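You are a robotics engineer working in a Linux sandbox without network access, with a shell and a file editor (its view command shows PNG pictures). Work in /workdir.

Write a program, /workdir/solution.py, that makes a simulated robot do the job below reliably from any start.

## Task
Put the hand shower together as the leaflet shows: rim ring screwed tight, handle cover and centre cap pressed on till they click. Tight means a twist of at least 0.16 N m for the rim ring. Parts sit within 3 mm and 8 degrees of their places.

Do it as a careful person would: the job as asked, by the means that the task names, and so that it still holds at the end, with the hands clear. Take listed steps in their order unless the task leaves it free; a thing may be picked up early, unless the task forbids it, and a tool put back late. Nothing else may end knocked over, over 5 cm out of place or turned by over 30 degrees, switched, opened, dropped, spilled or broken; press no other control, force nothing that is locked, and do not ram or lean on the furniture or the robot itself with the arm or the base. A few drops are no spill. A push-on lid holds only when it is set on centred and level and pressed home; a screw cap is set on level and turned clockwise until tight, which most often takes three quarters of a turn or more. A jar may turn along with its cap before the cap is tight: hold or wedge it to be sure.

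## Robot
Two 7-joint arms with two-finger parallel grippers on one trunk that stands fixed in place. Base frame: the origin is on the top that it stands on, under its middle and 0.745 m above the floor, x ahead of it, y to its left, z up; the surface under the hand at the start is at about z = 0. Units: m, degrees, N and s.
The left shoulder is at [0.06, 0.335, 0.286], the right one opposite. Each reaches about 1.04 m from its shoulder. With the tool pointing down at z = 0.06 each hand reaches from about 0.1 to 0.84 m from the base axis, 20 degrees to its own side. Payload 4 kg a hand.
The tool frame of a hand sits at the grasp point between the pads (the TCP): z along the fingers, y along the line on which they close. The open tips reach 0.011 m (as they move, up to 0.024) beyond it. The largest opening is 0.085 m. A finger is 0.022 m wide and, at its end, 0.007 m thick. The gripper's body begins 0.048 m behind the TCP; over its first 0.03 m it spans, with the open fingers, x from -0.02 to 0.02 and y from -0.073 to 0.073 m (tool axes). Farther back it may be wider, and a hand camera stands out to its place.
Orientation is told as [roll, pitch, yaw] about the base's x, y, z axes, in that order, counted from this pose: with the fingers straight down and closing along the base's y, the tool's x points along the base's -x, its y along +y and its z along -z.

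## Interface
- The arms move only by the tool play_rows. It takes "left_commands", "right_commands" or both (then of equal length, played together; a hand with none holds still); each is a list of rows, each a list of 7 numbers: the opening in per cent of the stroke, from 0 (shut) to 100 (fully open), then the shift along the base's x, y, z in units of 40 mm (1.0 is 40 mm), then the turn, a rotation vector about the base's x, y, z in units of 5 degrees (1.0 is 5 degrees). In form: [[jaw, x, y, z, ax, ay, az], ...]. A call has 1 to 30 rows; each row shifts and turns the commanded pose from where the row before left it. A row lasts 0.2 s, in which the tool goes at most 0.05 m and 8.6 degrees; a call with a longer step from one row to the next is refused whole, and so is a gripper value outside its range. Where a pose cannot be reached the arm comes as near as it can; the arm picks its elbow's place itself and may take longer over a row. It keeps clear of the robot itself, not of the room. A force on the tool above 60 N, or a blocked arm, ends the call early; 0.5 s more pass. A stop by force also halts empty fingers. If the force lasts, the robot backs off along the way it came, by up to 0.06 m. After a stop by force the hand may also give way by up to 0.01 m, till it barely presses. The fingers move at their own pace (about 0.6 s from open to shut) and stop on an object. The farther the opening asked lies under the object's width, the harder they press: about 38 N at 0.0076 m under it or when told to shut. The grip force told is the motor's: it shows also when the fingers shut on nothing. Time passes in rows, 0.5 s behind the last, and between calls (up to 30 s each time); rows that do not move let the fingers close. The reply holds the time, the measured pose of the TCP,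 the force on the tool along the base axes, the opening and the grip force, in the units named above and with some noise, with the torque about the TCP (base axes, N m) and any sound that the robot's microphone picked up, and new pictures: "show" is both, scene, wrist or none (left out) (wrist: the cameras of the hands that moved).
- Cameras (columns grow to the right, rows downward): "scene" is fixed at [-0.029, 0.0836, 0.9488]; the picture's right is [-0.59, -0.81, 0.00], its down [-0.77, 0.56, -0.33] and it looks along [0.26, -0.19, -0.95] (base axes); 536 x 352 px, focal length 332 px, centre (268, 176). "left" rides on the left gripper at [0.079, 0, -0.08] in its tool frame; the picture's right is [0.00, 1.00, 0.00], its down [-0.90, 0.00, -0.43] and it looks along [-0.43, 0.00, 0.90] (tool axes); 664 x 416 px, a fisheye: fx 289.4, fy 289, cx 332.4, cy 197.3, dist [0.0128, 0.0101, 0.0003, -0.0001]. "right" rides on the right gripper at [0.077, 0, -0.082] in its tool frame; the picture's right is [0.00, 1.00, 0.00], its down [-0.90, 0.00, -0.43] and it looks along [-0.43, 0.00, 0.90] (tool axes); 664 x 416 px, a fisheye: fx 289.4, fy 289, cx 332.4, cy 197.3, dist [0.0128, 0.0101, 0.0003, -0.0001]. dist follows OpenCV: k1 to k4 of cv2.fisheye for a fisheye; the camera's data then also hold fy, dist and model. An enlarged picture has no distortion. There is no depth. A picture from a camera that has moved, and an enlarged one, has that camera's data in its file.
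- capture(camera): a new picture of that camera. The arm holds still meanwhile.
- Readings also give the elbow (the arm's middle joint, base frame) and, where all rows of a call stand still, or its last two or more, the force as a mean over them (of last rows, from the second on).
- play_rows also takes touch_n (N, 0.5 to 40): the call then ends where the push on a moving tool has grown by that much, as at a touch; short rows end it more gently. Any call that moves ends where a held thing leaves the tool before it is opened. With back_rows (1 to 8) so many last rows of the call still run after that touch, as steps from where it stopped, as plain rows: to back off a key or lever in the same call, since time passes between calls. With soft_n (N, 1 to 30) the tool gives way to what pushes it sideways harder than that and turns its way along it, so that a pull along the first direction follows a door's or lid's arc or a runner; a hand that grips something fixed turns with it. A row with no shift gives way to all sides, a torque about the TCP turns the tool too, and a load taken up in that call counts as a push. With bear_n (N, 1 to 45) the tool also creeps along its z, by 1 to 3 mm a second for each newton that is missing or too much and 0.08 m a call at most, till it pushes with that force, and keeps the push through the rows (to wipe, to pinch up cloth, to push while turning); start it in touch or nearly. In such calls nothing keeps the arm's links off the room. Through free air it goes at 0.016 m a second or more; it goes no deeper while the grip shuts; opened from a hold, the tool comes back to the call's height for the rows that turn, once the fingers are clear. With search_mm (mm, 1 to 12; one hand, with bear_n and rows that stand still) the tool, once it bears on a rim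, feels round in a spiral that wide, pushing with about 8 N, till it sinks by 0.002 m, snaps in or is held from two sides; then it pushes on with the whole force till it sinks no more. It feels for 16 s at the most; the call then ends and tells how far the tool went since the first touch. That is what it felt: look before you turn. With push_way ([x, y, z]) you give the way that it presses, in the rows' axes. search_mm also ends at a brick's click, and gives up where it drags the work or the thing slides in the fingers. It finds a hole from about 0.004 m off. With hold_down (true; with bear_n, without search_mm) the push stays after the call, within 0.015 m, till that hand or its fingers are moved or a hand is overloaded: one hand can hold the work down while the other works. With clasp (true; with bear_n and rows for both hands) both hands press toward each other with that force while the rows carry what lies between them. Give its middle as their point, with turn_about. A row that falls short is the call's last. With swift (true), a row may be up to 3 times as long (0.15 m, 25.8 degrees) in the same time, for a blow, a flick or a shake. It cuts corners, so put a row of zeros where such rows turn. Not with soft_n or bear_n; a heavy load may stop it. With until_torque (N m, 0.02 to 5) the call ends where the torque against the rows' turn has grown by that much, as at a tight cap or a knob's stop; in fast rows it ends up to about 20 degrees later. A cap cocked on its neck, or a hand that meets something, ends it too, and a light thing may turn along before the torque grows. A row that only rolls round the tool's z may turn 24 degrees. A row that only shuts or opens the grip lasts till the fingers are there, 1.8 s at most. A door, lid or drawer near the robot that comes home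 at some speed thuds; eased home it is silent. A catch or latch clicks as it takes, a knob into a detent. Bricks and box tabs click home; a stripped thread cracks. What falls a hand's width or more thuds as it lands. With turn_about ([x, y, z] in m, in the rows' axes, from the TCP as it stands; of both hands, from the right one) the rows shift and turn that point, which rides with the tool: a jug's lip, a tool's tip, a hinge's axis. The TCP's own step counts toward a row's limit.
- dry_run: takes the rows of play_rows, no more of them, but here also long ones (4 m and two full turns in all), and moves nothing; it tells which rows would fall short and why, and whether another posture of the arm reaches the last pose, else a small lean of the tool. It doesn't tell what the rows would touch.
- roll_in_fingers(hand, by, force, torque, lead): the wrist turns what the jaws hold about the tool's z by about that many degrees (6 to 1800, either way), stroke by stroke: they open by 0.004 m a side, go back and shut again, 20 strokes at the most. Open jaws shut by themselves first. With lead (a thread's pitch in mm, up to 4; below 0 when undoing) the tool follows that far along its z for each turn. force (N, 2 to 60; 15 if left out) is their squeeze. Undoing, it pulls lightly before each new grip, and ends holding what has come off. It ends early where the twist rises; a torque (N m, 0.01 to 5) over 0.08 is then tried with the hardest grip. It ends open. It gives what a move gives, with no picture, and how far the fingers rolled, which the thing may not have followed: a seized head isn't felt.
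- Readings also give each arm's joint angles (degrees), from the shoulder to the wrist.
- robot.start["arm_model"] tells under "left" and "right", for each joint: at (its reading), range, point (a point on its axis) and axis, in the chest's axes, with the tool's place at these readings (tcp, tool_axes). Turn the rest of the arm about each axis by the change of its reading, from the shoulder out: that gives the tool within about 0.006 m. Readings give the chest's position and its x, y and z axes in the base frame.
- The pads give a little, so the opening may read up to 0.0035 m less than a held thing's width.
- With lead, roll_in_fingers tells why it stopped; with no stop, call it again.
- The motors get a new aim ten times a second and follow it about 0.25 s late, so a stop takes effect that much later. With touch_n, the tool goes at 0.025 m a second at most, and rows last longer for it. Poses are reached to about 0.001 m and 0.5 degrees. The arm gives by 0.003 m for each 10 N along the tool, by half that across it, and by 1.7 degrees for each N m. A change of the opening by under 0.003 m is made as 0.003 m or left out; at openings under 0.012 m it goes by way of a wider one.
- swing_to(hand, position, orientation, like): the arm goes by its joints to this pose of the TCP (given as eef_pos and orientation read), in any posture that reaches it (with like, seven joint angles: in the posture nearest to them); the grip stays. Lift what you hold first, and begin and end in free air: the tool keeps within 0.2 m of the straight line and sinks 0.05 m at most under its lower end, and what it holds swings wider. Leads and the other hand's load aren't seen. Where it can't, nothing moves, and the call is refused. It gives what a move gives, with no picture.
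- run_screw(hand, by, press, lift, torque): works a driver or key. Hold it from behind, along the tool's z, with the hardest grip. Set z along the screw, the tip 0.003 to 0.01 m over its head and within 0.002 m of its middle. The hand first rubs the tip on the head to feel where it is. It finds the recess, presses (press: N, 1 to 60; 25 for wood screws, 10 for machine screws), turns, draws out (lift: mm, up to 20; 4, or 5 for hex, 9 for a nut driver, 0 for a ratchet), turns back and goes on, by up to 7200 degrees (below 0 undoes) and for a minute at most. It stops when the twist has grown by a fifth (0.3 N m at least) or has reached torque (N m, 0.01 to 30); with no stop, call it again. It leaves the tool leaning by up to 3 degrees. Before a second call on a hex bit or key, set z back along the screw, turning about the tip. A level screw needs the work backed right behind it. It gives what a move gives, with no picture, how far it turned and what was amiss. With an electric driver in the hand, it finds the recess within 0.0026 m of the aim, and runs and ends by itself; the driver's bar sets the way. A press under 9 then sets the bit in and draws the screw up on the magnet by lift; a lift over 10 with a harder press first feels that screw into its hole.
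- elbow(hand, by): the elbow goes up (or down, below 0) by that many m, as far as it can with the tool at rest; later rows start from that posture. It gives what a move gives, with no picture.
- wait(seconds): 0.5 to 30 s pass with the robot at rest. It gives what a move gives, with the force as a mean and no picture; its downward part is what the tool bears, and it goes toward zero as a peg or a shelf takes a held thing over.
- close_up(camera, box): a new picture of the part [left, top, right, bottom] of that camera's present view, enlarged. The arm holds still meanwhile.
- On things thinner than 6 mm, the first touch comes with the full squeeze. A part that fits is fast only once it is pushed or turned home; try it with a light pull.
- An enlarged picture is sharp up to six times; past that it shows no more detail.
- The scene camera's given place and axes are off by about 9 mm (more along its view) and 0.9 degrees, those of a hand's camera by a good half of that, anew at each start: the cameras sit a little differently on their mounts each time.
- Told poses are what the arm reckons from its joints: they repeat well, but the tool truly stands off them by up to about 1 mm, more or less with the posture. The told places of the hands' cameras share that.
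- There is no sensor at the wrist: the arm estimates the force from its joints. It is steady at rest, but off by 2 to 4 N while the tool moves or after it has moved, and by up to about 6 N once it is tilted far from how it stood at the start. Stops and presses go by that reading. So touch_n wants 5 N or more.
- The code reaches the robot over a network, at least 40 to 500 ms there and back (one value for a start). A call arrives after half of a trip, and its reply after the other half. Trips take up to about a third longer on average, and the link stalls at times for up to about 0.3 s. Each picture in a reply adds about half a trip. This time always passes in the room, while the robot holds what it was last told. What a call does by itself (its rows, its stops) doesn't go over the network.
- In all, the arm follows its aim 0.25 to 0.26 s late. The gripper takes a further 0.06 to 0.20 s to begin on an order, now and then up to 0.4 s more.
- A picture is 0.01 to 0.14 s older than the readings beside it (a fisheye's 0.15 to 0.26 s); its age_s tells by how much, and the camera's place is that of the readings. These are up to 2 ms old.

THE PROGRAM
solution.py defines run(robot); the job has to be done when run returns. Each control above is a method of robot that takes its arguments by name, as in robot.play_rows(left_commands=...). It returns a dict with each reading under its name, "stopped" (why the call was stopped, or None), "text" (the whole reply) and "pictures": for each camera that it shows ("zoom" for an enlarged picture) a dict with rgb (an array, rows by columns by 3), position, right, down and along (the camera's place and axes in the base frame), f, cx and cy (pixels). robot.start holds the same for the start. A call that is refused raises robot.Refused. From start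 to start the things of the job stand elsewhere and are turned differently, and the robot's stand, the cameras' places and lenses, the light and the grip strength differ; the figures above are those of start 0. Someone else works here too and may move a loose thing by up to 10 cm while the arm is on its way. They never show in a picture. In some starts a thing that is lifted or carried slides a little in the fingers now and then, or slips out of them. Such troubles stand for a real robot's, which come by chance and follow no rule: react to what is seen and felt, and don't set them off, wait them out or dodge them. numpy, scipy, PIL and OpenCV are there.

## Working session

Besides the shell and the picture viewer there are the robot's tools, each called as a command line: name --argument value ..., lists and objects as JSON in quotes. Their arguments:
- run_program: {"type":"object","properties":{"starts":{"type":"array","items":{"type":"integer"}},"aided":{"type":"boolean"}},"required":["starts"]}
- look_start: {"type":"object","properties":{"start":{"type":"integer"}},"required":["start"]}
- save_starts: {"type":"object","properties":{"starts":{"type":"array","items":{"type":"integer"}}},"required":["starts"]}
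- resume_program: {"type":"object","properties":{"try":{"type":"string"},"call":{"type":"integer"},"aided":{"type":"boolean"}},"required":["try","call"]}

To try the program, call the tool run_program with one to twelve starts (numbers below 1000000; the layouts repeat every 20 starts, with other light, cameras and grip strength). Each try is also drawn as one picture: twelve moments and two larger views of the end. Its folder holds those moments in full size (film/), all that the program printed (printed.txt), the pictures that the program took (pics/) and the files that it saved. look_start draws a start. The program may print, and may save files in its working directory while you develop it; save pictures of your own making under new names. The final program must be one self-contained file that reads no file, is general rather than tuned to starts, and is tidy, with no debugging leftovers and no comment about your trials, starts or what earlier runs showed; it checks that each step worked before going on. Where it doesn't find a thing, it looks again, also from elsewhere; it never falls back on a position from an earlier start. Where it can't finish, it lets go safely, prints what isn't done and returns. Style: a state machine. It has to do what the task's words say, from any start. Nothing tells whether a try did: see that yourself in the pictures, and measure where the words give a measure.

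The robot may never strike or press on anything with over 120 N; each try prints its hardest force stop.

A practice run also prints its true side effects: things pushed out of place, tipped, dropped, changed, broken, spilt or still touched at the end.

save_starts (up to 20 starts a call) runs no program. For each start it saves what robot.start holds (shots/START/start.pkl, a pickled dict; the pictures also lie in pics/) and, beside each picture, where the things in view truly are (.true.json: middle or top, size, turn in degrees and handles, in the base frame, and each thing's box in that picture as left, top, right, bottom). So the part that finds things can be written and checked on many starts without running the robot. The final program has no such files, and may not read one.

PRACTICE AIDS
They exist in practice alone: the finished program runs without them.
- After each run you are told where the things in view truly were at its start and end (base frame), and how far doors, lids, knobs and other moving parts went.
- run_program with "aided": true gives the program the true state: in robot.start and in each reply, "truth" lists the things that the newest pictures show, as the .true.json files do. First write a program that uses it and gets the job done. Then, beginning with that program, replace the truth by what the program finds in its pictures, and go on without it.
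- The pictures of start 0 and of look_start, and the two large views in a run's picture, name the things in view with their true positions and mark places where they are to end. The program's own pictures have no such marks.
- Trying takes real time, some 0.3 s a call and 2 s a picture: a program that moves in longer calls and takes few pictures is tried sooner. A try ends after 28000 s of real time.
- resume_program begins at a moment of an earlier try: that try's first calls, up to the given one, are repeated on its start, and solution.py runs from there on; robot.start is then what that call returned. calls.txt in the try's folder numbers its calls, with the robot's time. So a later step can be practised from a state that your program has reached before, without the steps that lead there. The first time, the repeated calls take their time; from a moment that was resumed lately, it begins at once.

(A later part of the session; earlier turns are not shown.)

View /workdir/v/c193.png

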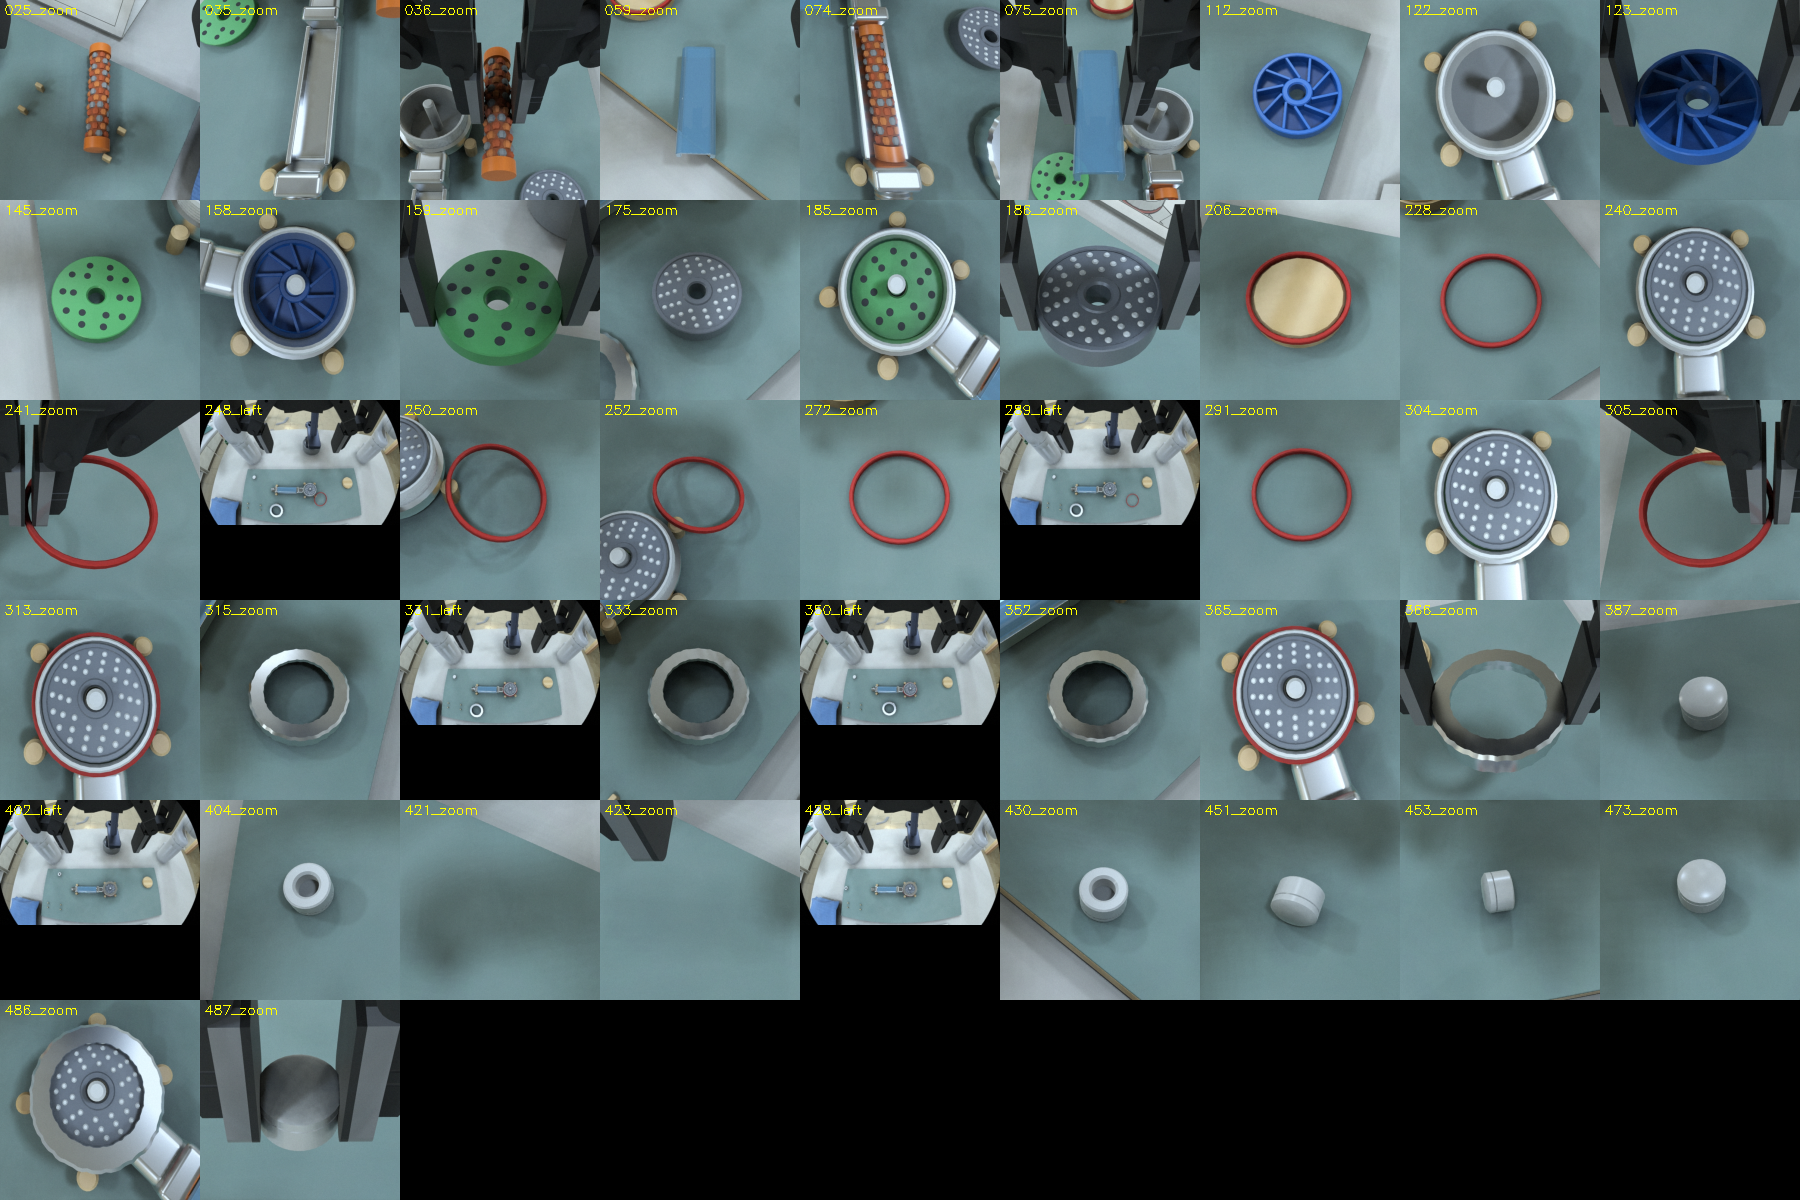

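View /workdir/v/c194a.png

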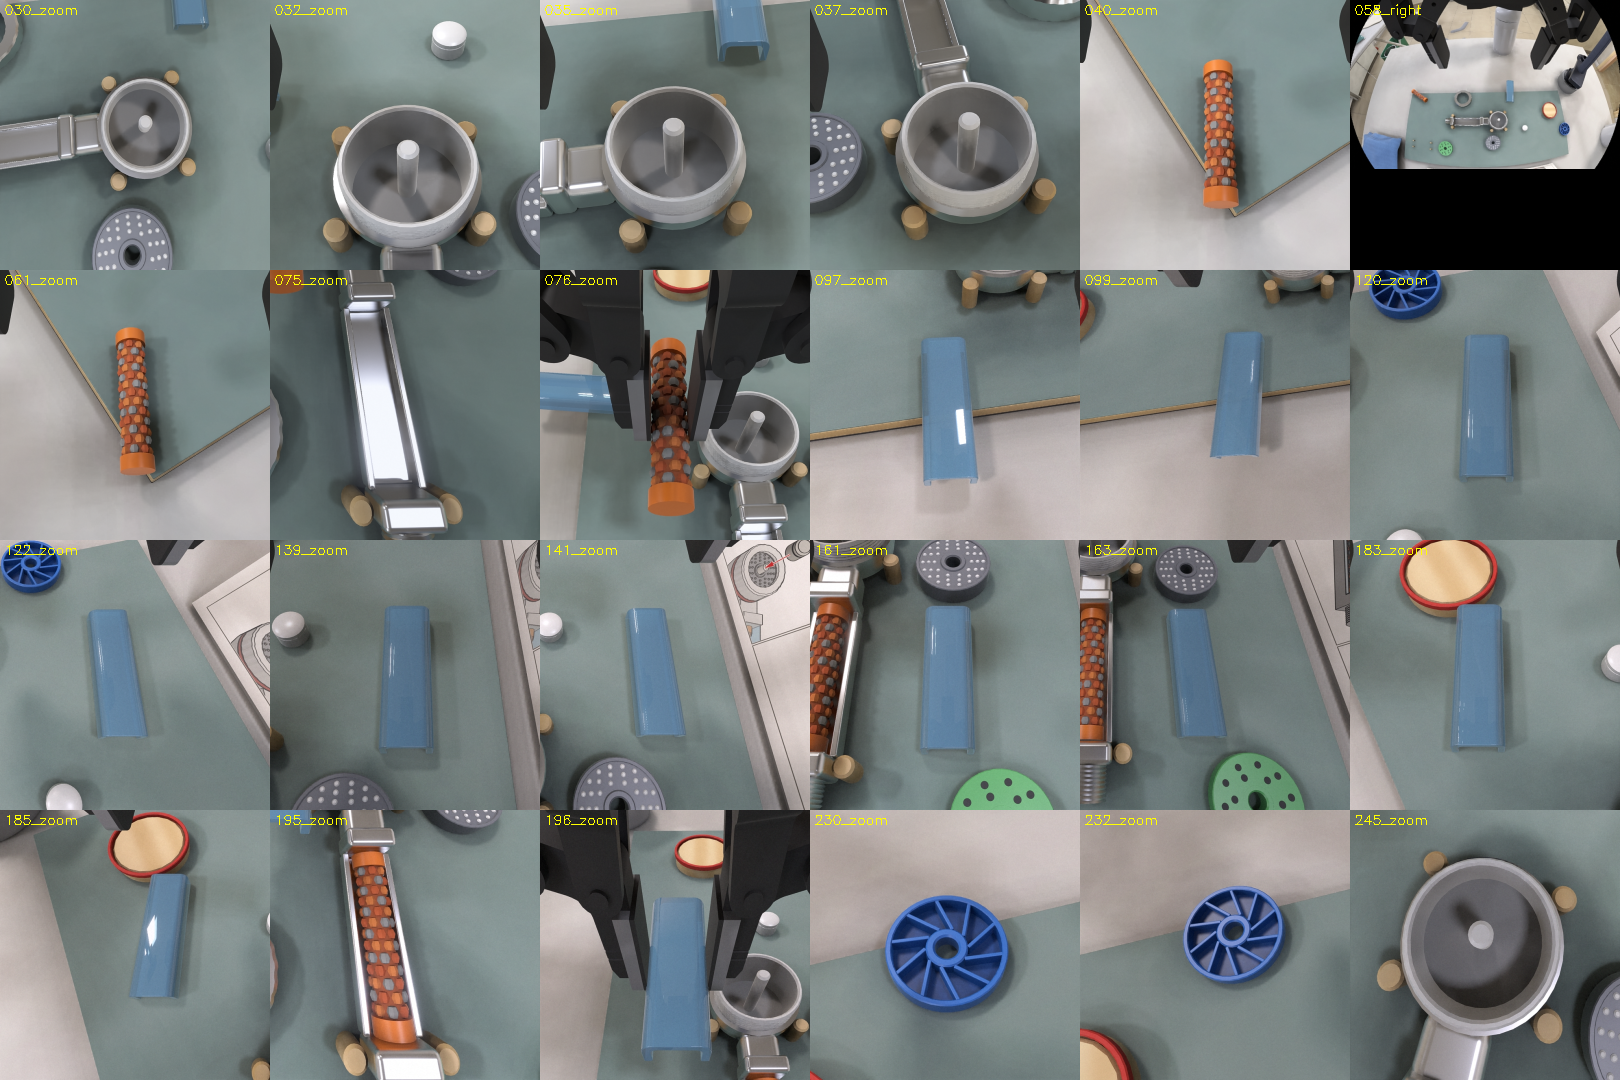

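View /workdir/v/c194b.png

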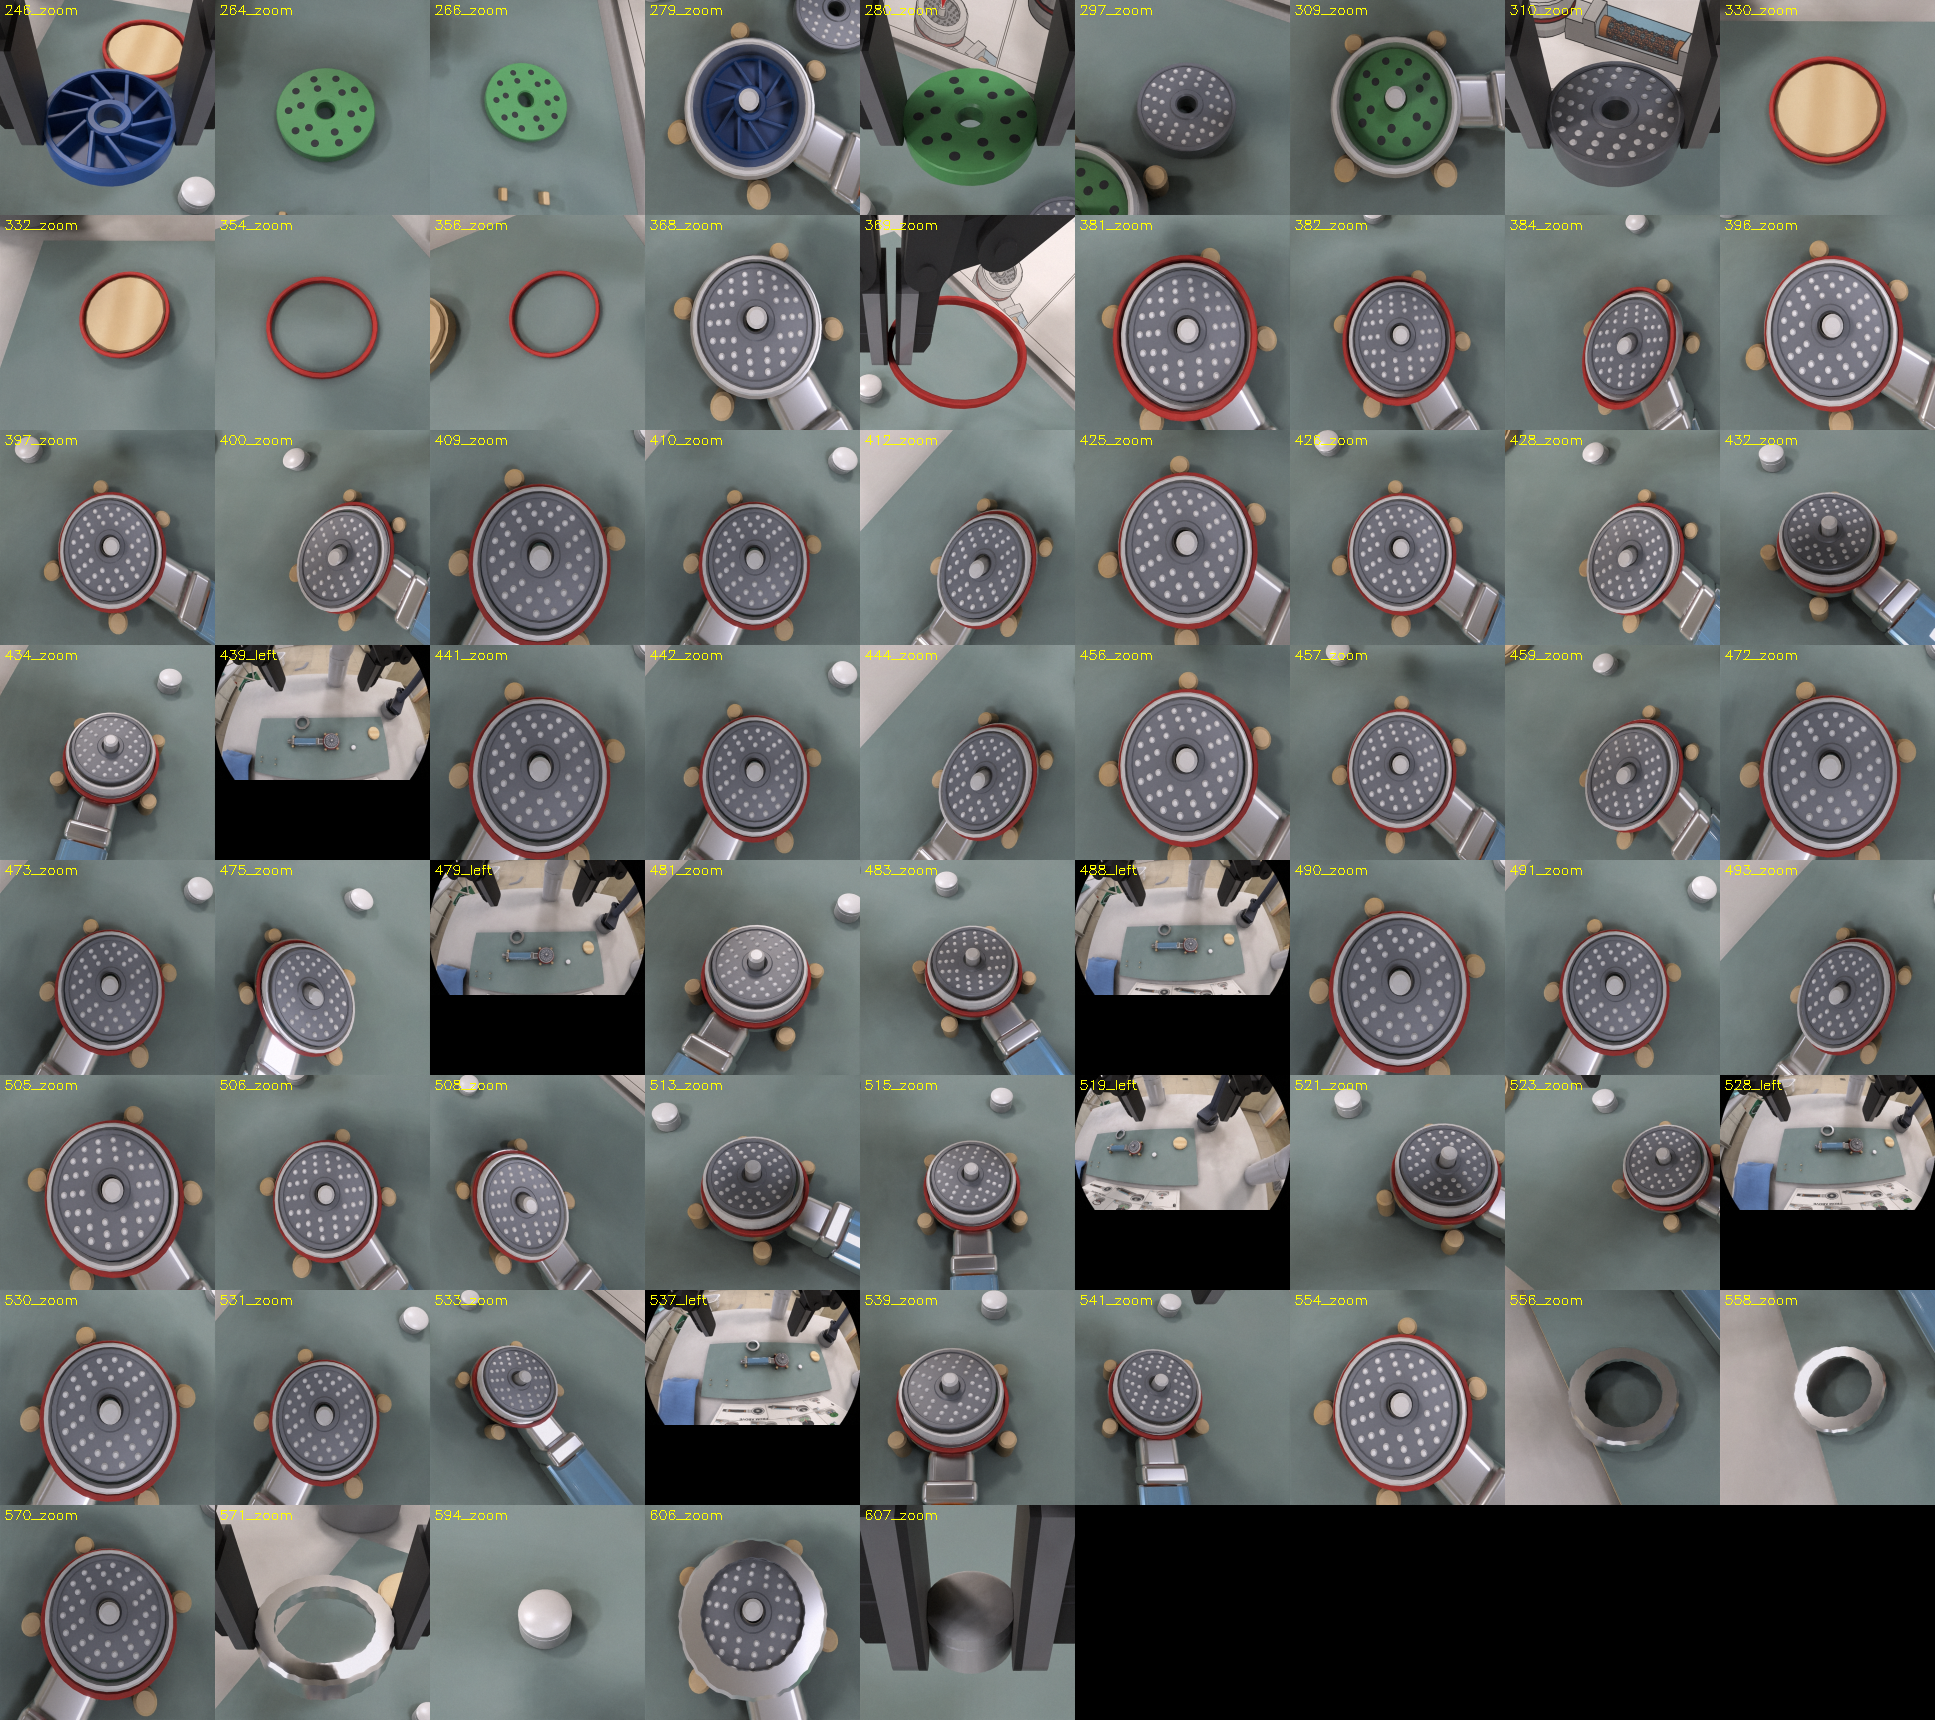

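```bash
cd /workdir && cat src/20_picture.py src/30_fit.py; cat runs/057_start194/pics/014_zoom.json; echo; cat runs/057_start194/pics/000_left.json
```

```text
# ---------------------------------------------------------------- pictures

BOARD_COLOUR = np.array([0.315, 0.355, 0.330])


def ramp(value, low, high):
    return np.clip((value - low) / (high - low), 0.0, 1.0)


def shade_of(rgb, name):
    """One aspect of a white-balanced picture, as an image with one or more channels."""
    r, g, b = np.moveaxis(rgb, -1, 0)
    total = r + g + b + 12.0
    red, green, blue = (r - g) / total, (g - (r + b) / 2) / total, (b - r) / total
    channels = {
        'any': lambda: [np.log(total), 4 * red, 4 * blue],
        'light': lambda: [np.log(total)],
        'grey': lambda: [ramp(np.abs(green) + np.abs(red) / 2, 0.045, 0.015)],
        'board': lambda: [ramp(green, 0.008, 0.023) * ramp(red, 0.03, 0.01)],
        'orange': lambda: [ramp(red, 0.08, 0.19)],
        'red': lambda: [ramp(red, 0.12, 0.30)],
        'pale red': lambda: [ramp(red, 0.02, 0.06) * ramp(green, 0.003, -0.012)],
        'green': lambda: [ramp(green, 0.07, 0.14)],
        'blue': lambda: [ramp(blue - 2 * green, 0.10, 0.26)],
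        'sky': lambda: [ramp(blue, 0.025, 0.10) * ramp(green, -0.03, -0.005)],
        'pale sky': lambda: [ramp(blue, 0.021, 0.052) * ramp(green, -0.03, -0.005)],
    }[name]()
    return np.stack(channels, axis=-1).astype(np.float32)


def blurred(image, sigma):
    return cv2.GaussianBlur(image, (0, 0), sigma).reshape(image.shape)


def sample(image, pixels):
    """The image's channels at these (column, row) places; the border continues outward."""
    rows, columns = pixels[..., 1], pixels[..., 0]
    return np.stack([map_coordinates(image[..., c], [rows, columns], order=1, mode='nearest')
                     for c in range(image.shape[2])], axis=-1)


def edge_field(shade, sigma, signed):
    """Per pixel a vector up to 1 long: down the slope if signed, else at twice the slope's angle."""
    down, right = np.gradient(blurred(shade, sigma) * sigma, axis=(0, 1))
    power = (right ** 2 + down ** 2).sum(axis=2, keepdims=True)
    if signed:
        return -np.concatenate([right, down], axis=2) / np.sqrt(power + 0.06 ** 2)
    parts = [(right ** 2 - down ** 2).sum(axis=2), (2 * right * down).sum(axis=2)]
    return np.stack(parts, axis=-1) / (power + 0.025 ** 2)


class Picture:
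    """A picture with its camera. `mount` corrects the told place and axes, `tint` the colours."""

    def __init__(self, data, mount=None, tint=None):
        self.rgb = np.asarray(data['rgb'])
        self.f, self.fy = data['f'], data.get('fy') or data['f']
        self.cx, self.cy = data['cx'], data['cy']
        self.dist = data['dist'] if data.get('model') == 'fisheye' else None
        self.told_place = np.array(data['position'], float)
        self.told_axes = np.array([data['right'], data['down'], data['along']], float).T
        self.tint = np.ones(3) if tint is None else tint
        self.shades = {}
        self.correct(mount)

    def correct(self, mount):
        mount = np.zeros(6) if mount is None else mount
        self.place = self.told_place + self.told_axes @ mount[:3]
        self.axes = self.told_axes @ Rotation.from_rotvec(mount[3:]).as_matrix()

    def tinted(self, tint):
        other = copy(self)
        other.tint, other.shades = np.array(tint, float), {}
        return other

    def project(self, points):
        x, y, z = np.moveaxis((points - self.place) @ self.axes, -1, 0)
        if self.dist is None:
            scale = 1.0 / np.maximum(z, 1e-6)
        else:
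            radius = np.hypot(x, y) + 1e-12
            angle = np.arctan2(radius, z)
            scale = angle * (1 + sum(k * angle ** (2 * i + 2) for i, k in enumerate(self.dist))) / radius
        return np.stack([self.cx + self.f * x * scale, self.cy + self.fy * y * scale], axis=-1)

    def shows(self, pixels):
        return ((pixels >= 1) & (pixels <= np.array(self.rgb.shape[1::-1]) - 2)).all(axis=-1)

    def scale(self, point):
        """Pixels per metre, across the line of sight, at this point."""
        ends = self.project(np.array([point, point + MM * self.axes[:, 0]]))
        return float(np.linalg.norm(ends[1] - ends[0])) / MM

    def colours(self, points):
        return sample(self.rgb.astype(np.float32), self.project(points)) * self.tint

    def shade(self, name):
        if name not in self.shades:
            self.shades[name] = shade_of(blurred(self.rgb.astype(np.float32), 0.8) * self.tint, name)
        return self.shades[name]


# ---------------------------------------------------------------- fitting shapes to pictures

@dataclass(frozen=True)
class Pose:
    centre: np.ndarray
    turn: Rotation

    @staticmethod
    def flat(xy, z, yaw=0.0):
        return Pose(at(xy, z), about_z(yaw))

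    @property
    def yaw(self):
        return bearing(self.turn.apply([1.0, 0.0, 0.0]))

    @property
    def up(self):
        return self.turn.apply([0.0, 0.0, 1.0])

    @property
    def tilt(self):
        return float(np.degrees(np.arccos(np.clip(self.up[2], -1.0, 1.0))))

    @property
    def slant(self):
        """The tilt of a thing that counts as level either way up."""
        return min(self.tilt, 180.0 - self.tilt)

    def carry(self, points):
        return self.centre + points @ self.turn.as_matrix().T

    def local(self, points):
        return (points - self.centre) @ self.turn.as_matrix()

    def xy(self, u, v):
        return self.carry(np.array([u, v, 0.0]) * MM)[:2]

    def nudged(self, change, frame):
        """Shifted by change[:3] and turned by change[3:] (degrees), both in the axes of `frame`."""
        return Pose(self.centre + frame.apply(change[:3]),
                    Rotation.from_rotvec(frame.apply(change[3:]), degrees=True) * self.turn)


@dataclass(frozen=True)
class Circle:
    """A level circle (mm). With `side` 1 or -1, only the half toward or away from the camera."""
    radius: float
    height: float
    shade: str = 'any'
    side: int = 0
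    inward: bool = False

    def trace(self, eye):
        angles = np.linspace(0.0, 2 * np.pi, int(np.clip(4 * self.radius, 32, 90)), endpoint=False)
        out = np.stack([np.cos(angles), np.sin(angles), 0 * angles], axis=1)
        points = (self.radius * out + [0.0, 0.0, self.height]) * MM
        sight = eye - points
        facing = (out * sight).sum(axis=1) / np.linalg.norm(sight, axis=1)
        keep = self.side * facing >= 0.05 * abs(self.side)
        return points[keep], np.cross([0.0, 0.0, -1.0 if self.inward else 1.0], out[keep])


@dataclass(frozen=True)
class Line:
    """A straight edge (mm); its shade falls toward its right."""
    start: tuple
    end: tuple
    shade: str = 'any'
    count: int = 30

    def trace(self, eye):
        points = np.linspace(self.start, self.end, self.count) * MM
        return points, np.tile((points[-1] - points[0]) / np.linalg.norm(points[-1] - points[0]), (self.count, 1))


@dataclass(frozen=True)
class Outline:
    """The silhouette of the convex body with these corners (mm)."""
    corners: np.ndarray
    shade: str
    count: int = 140

    def trace(self, eye):
        corners = self.corners * MM
        back = eye / np.linalg.norm(eye)
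        right = np.cross([0.3, 0.9, 0.1], back)
        right /= np.linalg.norm(right)
        rays = corners - eye
        flat = rays @ np.stack([right, np.cross(back, right)], axis=1) / -(rays @ back)[:, None]
        order = ConvexHull(flat).vertices
        loop = np.append(order, order[0])
        run = np.append(0.0, np.cumsum(np.linalg.norm(np.diff(flat[loop], axis=0), axis=1)))
        stops = (np.arange(self.count) + 0.5) / self.count * run[-1]
        side = np.searchsorted(run, stops) - 1
        along = np.diff(corners[loop], axis=0)[side]
        share = (stops - run[side]) / np.diff(run)[side]
        return corners[loop][side] + share[:, None] * along, along / np.linalg.norm(along, axis=1, keepdims=True)


def drum(radius, low, high, axis=2):
    """Corners (mm) of a cylinder along the given axis."""
    angles = np.linspace(0.0, 2 * np.pi, 48, endpoint=False)
    ends = [np.stack([radius * np.cos(angles), radius * np.sin(angles), 0 * angles + h], axis=1) for h in (low, high)]
    return np.roll(np.vstack(ends), axis - 2, axis=1)


def traced(picture, edge, pose):
    """An edge's points in the shape's frame, their pixels, and its outward normals in the picture."""
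    points, tangents = edge.trace(pose.local(picture.place))
    pixels = picture.project(pose.carry(points))
    step = picture.project(pose.carry(points + 1e-5 * tangents)) - pixels
    normals = np.stack([-step[:, 1], step[:, 0]], axis=1) / (np.linalg.norm(step, axis=1, keepdims=True) + 1e-12)
    return points, pixels, normals


def keyed(normals, shade):
    """The normals in the form of that shade's edge field."""
    if shade != 'any':
        return normals
    return np.stack([normals[:, 0] ** 2 - normals[:, 1] ** 2, 2 * normals.prod(axis=1)], axis=1)


def ranked(pictures, shape, poses, reach, pitch):
    """Each pose at that place of a level grid (mm) where it lies best on the pictures' edges; the best pose first."""
    ticks = np.arange(-round(reach / pitch), round(reach / pitch) + 1) * pitch * MM
    shifts = np.stack([*np.meshgrid(ticks, ticks), np.zeros((len(ticks), len(ticks)))], axis=-1).reshape(-1, 3)
    score = np.zeros((len(poses), len(shifts)))
    for picture in pictures:
        sigma = float(np.clip(0.7 * pitch * MM * picture.scale(poses[0].centre), 1.0, 20.0))
        fields = {name: edge_field(picture.shade(name), sigma, name != 'any') for name in {e.shade for e in shape}}
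        limit = np.array(picture.rgb.shape[1::-1]) - 1
        for (index, pose), edge in product(enumerate(poses), shape):
            points, _, normals = traced(picture, edge, pose)
            pixels = picture.project(pose.carry(points[::2])[None] + shifts[:, None])
            column, row = np.moveaxis(np.clip(np.rint(pixels), 0, limit).astype(int), -1, 0)
            agreement = (fields[edge.shade][row, column] * keyed(normals[::2], edge.shade)).sum(axis=2)
            score[index] += (agreement * picture.shows(pixels)).sum(axis=1)
    return [Pose(poses[index].centre + shifts[score[index].argmax()], poses[index].turn) for index in np.argsort(-score.max(axis=1))]


def sweep(pictures, shape, poses, reach, pitch):
    return ranked(pictures, shape, poses, reach, pitch)[0]


@dataclass
class Match:
    """Points of a shape, and the edges of one picture that were found across from them."""
    picture: Picture
    points: np.ndarray
    normals: np.ndarray
    targets: np.ndarray
    weights: np.ndarray
    scale: float

    def misses(self, pose):
        pixels = self.picture.project(pose.carry(self.points))
        return ((pixels - self.targets) * self.normals).sum(axis=1) / self.scale


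def match(picture, shape, pose, reach):
    scale = float(np.clip(picture.scale(pose.centre), 0.1 / MM, 30 / MM))
    sigma = max(0.8, 0.15 * MM * scale)
    steps = np.arange(-np.ceil(2 * reach * scale) - 2, np.ceil(2 * reach * scale) + 3) / 2
    smooth = {name: blurred(picture.shade(name), sigma) for name in {e.shade for e in shape}}
    found = []
    for edge in shape:
        points, pixels, normals = traced(picture, edge, pose)
        profile = sample(smooth[edge.shade], pixels[:, None] + steps[None, :, None] * normals[:, None])
        slope = np.gradient(profile, axis=1) * 2 * np.hypot(sigma, 1.5)
        strength = np.linalg.norm(slope, axis=2) if edge.shade == 'any' else np.maximum(-slope[..., 0], 0.0)
        peaked = (strength[:, 1:-1] >= strength[:, :-2]) & (strength[:, 1:-1] > strength[:, 2:])
        merit = peaked * np.sqrt(strength[:, 1:-1]) * np.exp(-0.5 * (steps[1:-1] / (0.8 * reach * scale)) ** 2)
        index, rows = merit.argmax(axis=1) + 1, np.arange(len(points))
        before, peak, after = (strength[rows, index + k] for k in (-1, 0, 1))
        offset = steps[index] + np.clip(0.25 * (after - before) / (2 * peak - before - after + 1e-9), -0.5, 0.5)
        weights = ramp(peak, 0.012, 0.05) * (merit.max(axis=1) > 0) * picture.shows(pixels)
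        found.append((points, normals, pixels + offset[:, None] * normals, weights))
    return Match(picture, *(np.concatenate(column) for column in zip(*found)), scale)


@dataclass
class Sighting:
    pose: Pose
    support: float
    matches: list


def settle(pictures, shape, start, spread, reaches=(1.2, 0.7, 0.5), frame=Rotation.identity()):
    """Fits the pose to the edges. `spread` (mm and degrees) is how far each of its six parts may give."""
    spread = np.array(spread, float) * [MM, MM, MM, 1.0, 1.0, 1.0]
    free = spread > 0
    give = np.zeros(free.sum())

    def posed(values):
        change = np.zeros(6)
        change[free] = values * spread[free]
        return start.nudged(change, frame)

    for reach in reaches:
        matches = [match(picture, shape, posed(give), reach * MM) for picture in pictures]

        def misfit(values):
            pose = posed(values)
            return np.concatenate([m.misses(pose) * m.weights / (0.3 * reach * MM) for m in matches] + [values])

        give = least_squares(misfit, give, loss='cauchy', max_nfev=15).x
    pose = posed(give)
    close = [m.weights * (np.abs(m.misses(pose)) < max(0.35 * MM, 0.8 / m.scale)) for m in matches]
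    return Sighting(pose, float(np.concatenate(close).mean()), matches)


def along_sight(picture, pose, distances):
    """The pose moved nearer and farther (mm) along the camera's line of sight."""
    sight = (pose.centre - picture.place) / np.linalg.norm(pose.centre - picture.place)
    return [Pose(pose.centre + sight * distance * MM, pose.turn) for distance in distances]


def bundle(pictures, shape, pose):
    """The camera's mount and the shape's level place that agree best with all pictures."""
    matches = []
    for picture in pictures:
        rough = sweep([picture], shape, along_sight(picture, pose, range(-15, 16, 3)), 20, 0.8)
        rough = sweep([picture], shape, along_sight(picture, rough, range(-3, 4)), 1.2, 0.2)
        matches += settle([picture], shape, rough, (2, 2, 2, 0, 0, 0), (0.5, 0.4)).matches

    def misfit(values):
        for picture in pictures:
            picture.correct(values[:6])
        placed = Pose(pose.centre + at(values[6:], 0.0), pose.turn)
        return np.concatenate([m.misses(placed) * m.weights / MM for m in matches]
                              + [values[:3] / (4 * MM), values[3:6] / np.radians(0.5)])

    values = least_squares(misfit, np.zeros(8), loss='soft_l1', x_scale=MM).x
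    misfit(values)
    return values[:6], settle(pictures, shape, Pose(pose.centre + at(values[6:], 0.0), pose.turn), (1, 1, 0, 0, 0, 0), (0.5,))
{"position": [0.2648, -0.1791, 0.1714], "right": [-0.5812, 0.8138, 0.0002], "down": [0.7357, 0.5253, 0.4276], "along": [0.3479, 0.2486, -0.904], "f": 928.3, "cx": 325.8, "cy": 225.1, "age_s": 0.172}
{"position": [0.3793, -0.0529, 0.4453], "right": [-0.0007, 1.0, -0.0031], "down": [0.9021, 0.002, 0.4315], "along": [0.4315, -0.0025, -0.9021], "f": 289.4, "cx": 332.4, "cy": 197.3, "fy": 289.0, "dist": [0.0128, 0.0101, 0.0003, -0.0001], "model": "fisheye", "age_s": 0.197}
```

```bash
cd /workdir; sed -n 1,140p src/40_things.py; grep -h "calibrate .* -> None" runs/049_start*/log.txt runs/050_start*/log.txt runs/056*/log.txt | sed -E 's/.*\| ([lr]) .*mount/\1/; s/TRUE.*//' | paste - - - | column -t | head -30
```

```text
# ---------------------------------------------------------------- the things (mm)

def disc_patch(inner, outer, height, count=24):
    angles = np.linspace(0.0, 2 * np.pi, count, endpoint=False)
    return np.array([[r * np.cos(a), r * np.sin(a), height] for r in np.linspace(inner, outer, 4) for a in angles]) * MM


def bar_patch(length, width, height):
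    return np.array([[u, v, height] for u in np.linspace(-length, length, 24) for v in np.linspace(-width, width, 5)]) * MM


def slab(length, profile):
    return np.array([[u, side * v, z] for u in (-length, length) for side in (-1, 1) for v, z in profile], float)


@dataclass(frozen=True, eq=False)
class Kind:
    """A thing: how it looks, how it is held and where it belongs. Heights are those of its middle."""
    name: str
    shape: tuple            # its edges
    patch: np.ndarray       # points of its top ...
    shade: str              # ... which have this shade
    sure: float = 0.0       # the share of its edges that a good fit finds
    size: tuple = (0, 0, 0)
    depth: float = 0.0      # how far below its middle the fingertips go
    entry: float = 0.0      # the height at which it can first meet the body
    entered: float = 0.0    # below this it has found its way in
    seat: float = 0.0
    probe: float = 0.0      # the opening at which the fingertips feel its top
    clicks: bool = False
    patterned: bool = False     # its top has vanes, holes or nozzles, and its underside is plain
    shaded: tuple = ()      # where they differ: its edges in the shadow of the hand, ...
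    sloping: tuple = ()     # ... when it slopes, ...
    underside: tuple = ()   # ... and when it lies upside down

    @property
    def long(self):
        return self.size[0] > self.size[1]


BOARD = Kind('board', (Outline(slab(290, [(125, -0.1), (125, 0)]), 'board'),), bar_patch(270, 110, 0), 'board')
CARTRIDGE = Kind(
    'bead cartridge',
    (Outline(drum(8.45, 32, 39.3, axis=0), 'orange', 60), Outline(drum(8.45, -39.3, -32, axis=0), 'orange', 60),
     Outline(drum(7.5, -39.3, 39.3, axis=0), 'orange', 40)),
    bar_patch(37, 4, 7), 'orange', sure=0.45, size=(79, 17, 17), depth=4.0, entry=44.0, entered=29.0, seat=24.5)
COVER_ROOF = slab(40, [(12.7, 3.5), (11.7, 6), (9.7, 7)])
COVER = Kind(
    'handle cover', (Outline(COVER_ROOF, 'sky'),),
    bar_patch(36, 8, 7), 'sky', sure=0.7, size=(81, 26, 14), depth=4.0, entry=42.5, entered=36.5, seat=30.0,
    clicks=True, shaded=(Outline(COVER_ROOF, 'pale sky'),),
    underside=tuple(edge for side in (-1, 1) for edge in (
        Line((40 * side, 12.9 * side, 7), (-40 * side, 12.9 * side, 7), 'pale sky'), Line((-38, 9.7 * side, 7), (38, 9.7 * side, 7)),
        Line((40.1 * side, -12.4, 7), (40.1 * side, -10.2, 7), count=6), Line((40.1 * side, 10.2, 7), (40.1 * side, 12.4, 7), count=6),
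        Line((40.1 * side, -7, -4.2), (40.1 * side, 7, -4.2), count=14))))
WHEEL = Kind(
    'swirl wheel',
    (Outline(drum(23, -4, 3.6), 'blue'), Circle(21, 4, 'light', inward=True), Circle(4.8, 4, 'light', inward=True)),
    disc_patch(7, 20, 3), 'blue', sure=0.6, size=(46, 46, 8), depth=1.2, entry=58.5, entered=51.0, seat=22.0, probe=12.5,
    patterned=True)
SPREADER = Kind(
    'spreader plate',
    (Outline(drum(23.05, -3.6, 4), 'green'), Circle(23.1, 4, side=1), Circle(4.7, 3.8, 'light', inward=True)),
    disc_patch(7, 21, 4), 'green', sure=0.7, size=(46, 46, 8), depth=1.2, entry=58.5, entered=51.0, seat=30.0, probe=12.5,
    patterned=True)
NOZZLE = Kind(
    'nozzle plate', (Circle(22.95, 6), Circle(21.25, 6), Circle(7.25, 6), Circle(4.5, 5, 'light', inward=True)),
    disc_patch(7, 20, 6), 'grey', sure=0.7, size=(46, 46, 12), depth=3.0, entry=60.5, entered=53.0, seat=40.0, probe=16.0,
    patterned=True)
SEAL = Kind(
    'rim seal', (Outline(drum(30, -1, 1.4), 'red'), Circle(27, 0.5, 'red', inward=True)),
    disc_patch(28.2, 28.8, 1.5), 'orange', sure=0.6, size=(59, 59, 4), depth=2.3, entry=50.0, entered=51.0, seat=34.0)
RING = Kind(
    'rim ring', (Circle(20.8, 6.3), Circle(28.3, 6.5), Circle(29.75, 4.3), Circle(29.8, -6.5, side=1)),
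    disc_patch(22.5, 27, 6.5), 'grey', sure=0.65, size=(60, 60, 13), depth=3.0, entry=52.5, entered=49.0, seat=43.0, probe=43.0,
    sloping=(Outline(drum(29.8, -6.5, 4.5), 'any', 90), Circle(20.8, 6.3), Circle(28.3, 6.5), Circle(29.75, 4.3, side=1)),
    underside=(Circle(29.8, 6.3), Circle(27.2, 6.5), Circle(20.8, -4.5), Circle(29.75, -4.3, side=1)))
CAP_BODY = np.vstack([drum(8.95, -5.6, 4.1), drum(5.5, -6, 5.4)])
CAP = Kind(
    'centre cap', (Circle(9.05, 4.1, 'light'), Circle(9.1, -5.8, side=1)),
    disc_patch(1, 6, 5), 'grey', sure=0.8, size=(18, 18, 12), depth=3.0, entry=60.5, entered=56.0, seat=53.0,
    clicks=True, shaded=(Circle(9.05, 4.1), Circle(9.1, -5.8, side=1)),
    sloping=(Outline(CAP_BODY, 'any', 70), Circle(9.05, 4.1), Circle(9.05, 2, side=1)),
    underside=(Outline(-CAP_BODY, 'any', 70), Circle(5.4, 6), Circle(4.4, 5), Circle(8.8, 5.8, side=1), Circle(9.05, -2, side=1)))
PARTS = (CARTRIDGE, COVER, WHEEL, SPREADER, NOZZLE, SEAL, RING, CAP)
# From afar the thin seal blurs with what it lies on.
DISTANT = {SEAL: replace(SEAL, shape=(Circle(31.5, 0, 'pale red'), Circle(24, 0, 'pale red', inward=True)), shade='pale red')}

# The body's frame lies in the middle of the cup's rim, with the board's axes.
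BOARD_TOP, RIM_TOP, WALL_TOP, STAND_TOP = 12 * MM, 44 * MM, 22 * MM, 22 * MM
CUP_ON_BOARD, STAND_ON_BOARD, CHANNEL_ON_BODY = (-35, -20), (-225, -45), (96.3, 0)
SEAL_WALL_RADIUS, SEAL_WALL = 27.1 * MM, 4.5 * MM
POST = (Circle(4.03, 8.8, 'light'), Circle(2.85, 10.5))
OPEN_CUP = POST + (Circle(23.9, -1.2, 'light', inward=True), Circle(24.8, 0), Circle(26, 0),
                   Circle(26.85, -1.4, side=-1), Circle(30, -12, side=1))
RINGED_CUP = POST + (Circle(20.8, 5.3), Circle(28.3, 5.5), Circle(29.75, 3.3))
SEATED_SEAL = SEAL.shape[:1]    # the cup's rim hides its inner edge
CHANNEL = (tuple(Line((-36, v, 0), (36, v, 0)) for v in (-12.9, -9.8, 9.8, 12.9))
           + tuple(Line((u, v - 0.9, 0), (u, v + 0.9, 0), count=8) for u in (-40.8, 40.8) for v in (-11.35, 11.35)))


def likeness(picture, kind, pose):
    """How well the patch of a thing at this pose has its shade, from 0 to 1."""
    return float(sample(picture.shade(kind.shade), picture.project(pose.carry(kind.patch))).mean())


class Plan(Picture):
    """A level plane in a picture, as seen from straight above."""

    def __init__(self, picture, frame, half, pitch):
        self.frame, self.pitch, self.eye = frame, pitch, picture.place
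        self.middle = np.rint(np.array(half) / pitch)
        columns, rows = np.meshgrid(*(np.arange(2 * n + 1) for n in self.middle))
        self.points = frame.carry(np.stack([columns - self.middle[0], self.middle[1] - rows, 0 * rows], axis=-1) * pitch)
        self.place = frame.centre + [0.0, 0.0, 1000.0]
        self.shown = picture.shows(picture.project(self.points))
        self.rgb = (picture.colours(self.points) * self.shown[..., None]).astype(np.float32)
        self.tint, self.shades = np.ones(3), {}

    def distance(self, xy):
        return np.linalg.norm(self.points[..., :2] - xy[:2], axis=2)

    def project(self, points):
        return self.middle + self.frame.local(points)[..., :2] * [1.0, -1.0] / self.pitch

    def at_height(self, xy, z):
        """Where a point lies that shows at this place, but is at another height."""
        return self.eye[:2] + (xy - self.eye[:2]) * (self.eye[2] - z) / (self.eye[2] - self.frame.centre[2])

    def cloth(self, margin):
        """The places that something blue covers which is larger than any part, with a margin (mm)."""
        def square(size):
            return np.ones((1 + round(size * MM / self.pitch),) * 2, np.uint8)

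        blue = (self.shade('pale sky')[..., 0] > 0.5).astype(np.uint8)
        return cv2.dilate(cv2.erode(blue, square(54)), square(54 + 2 * margin)) > 0

    def gather(self, image, pixels, values):bash: column: command not found
```

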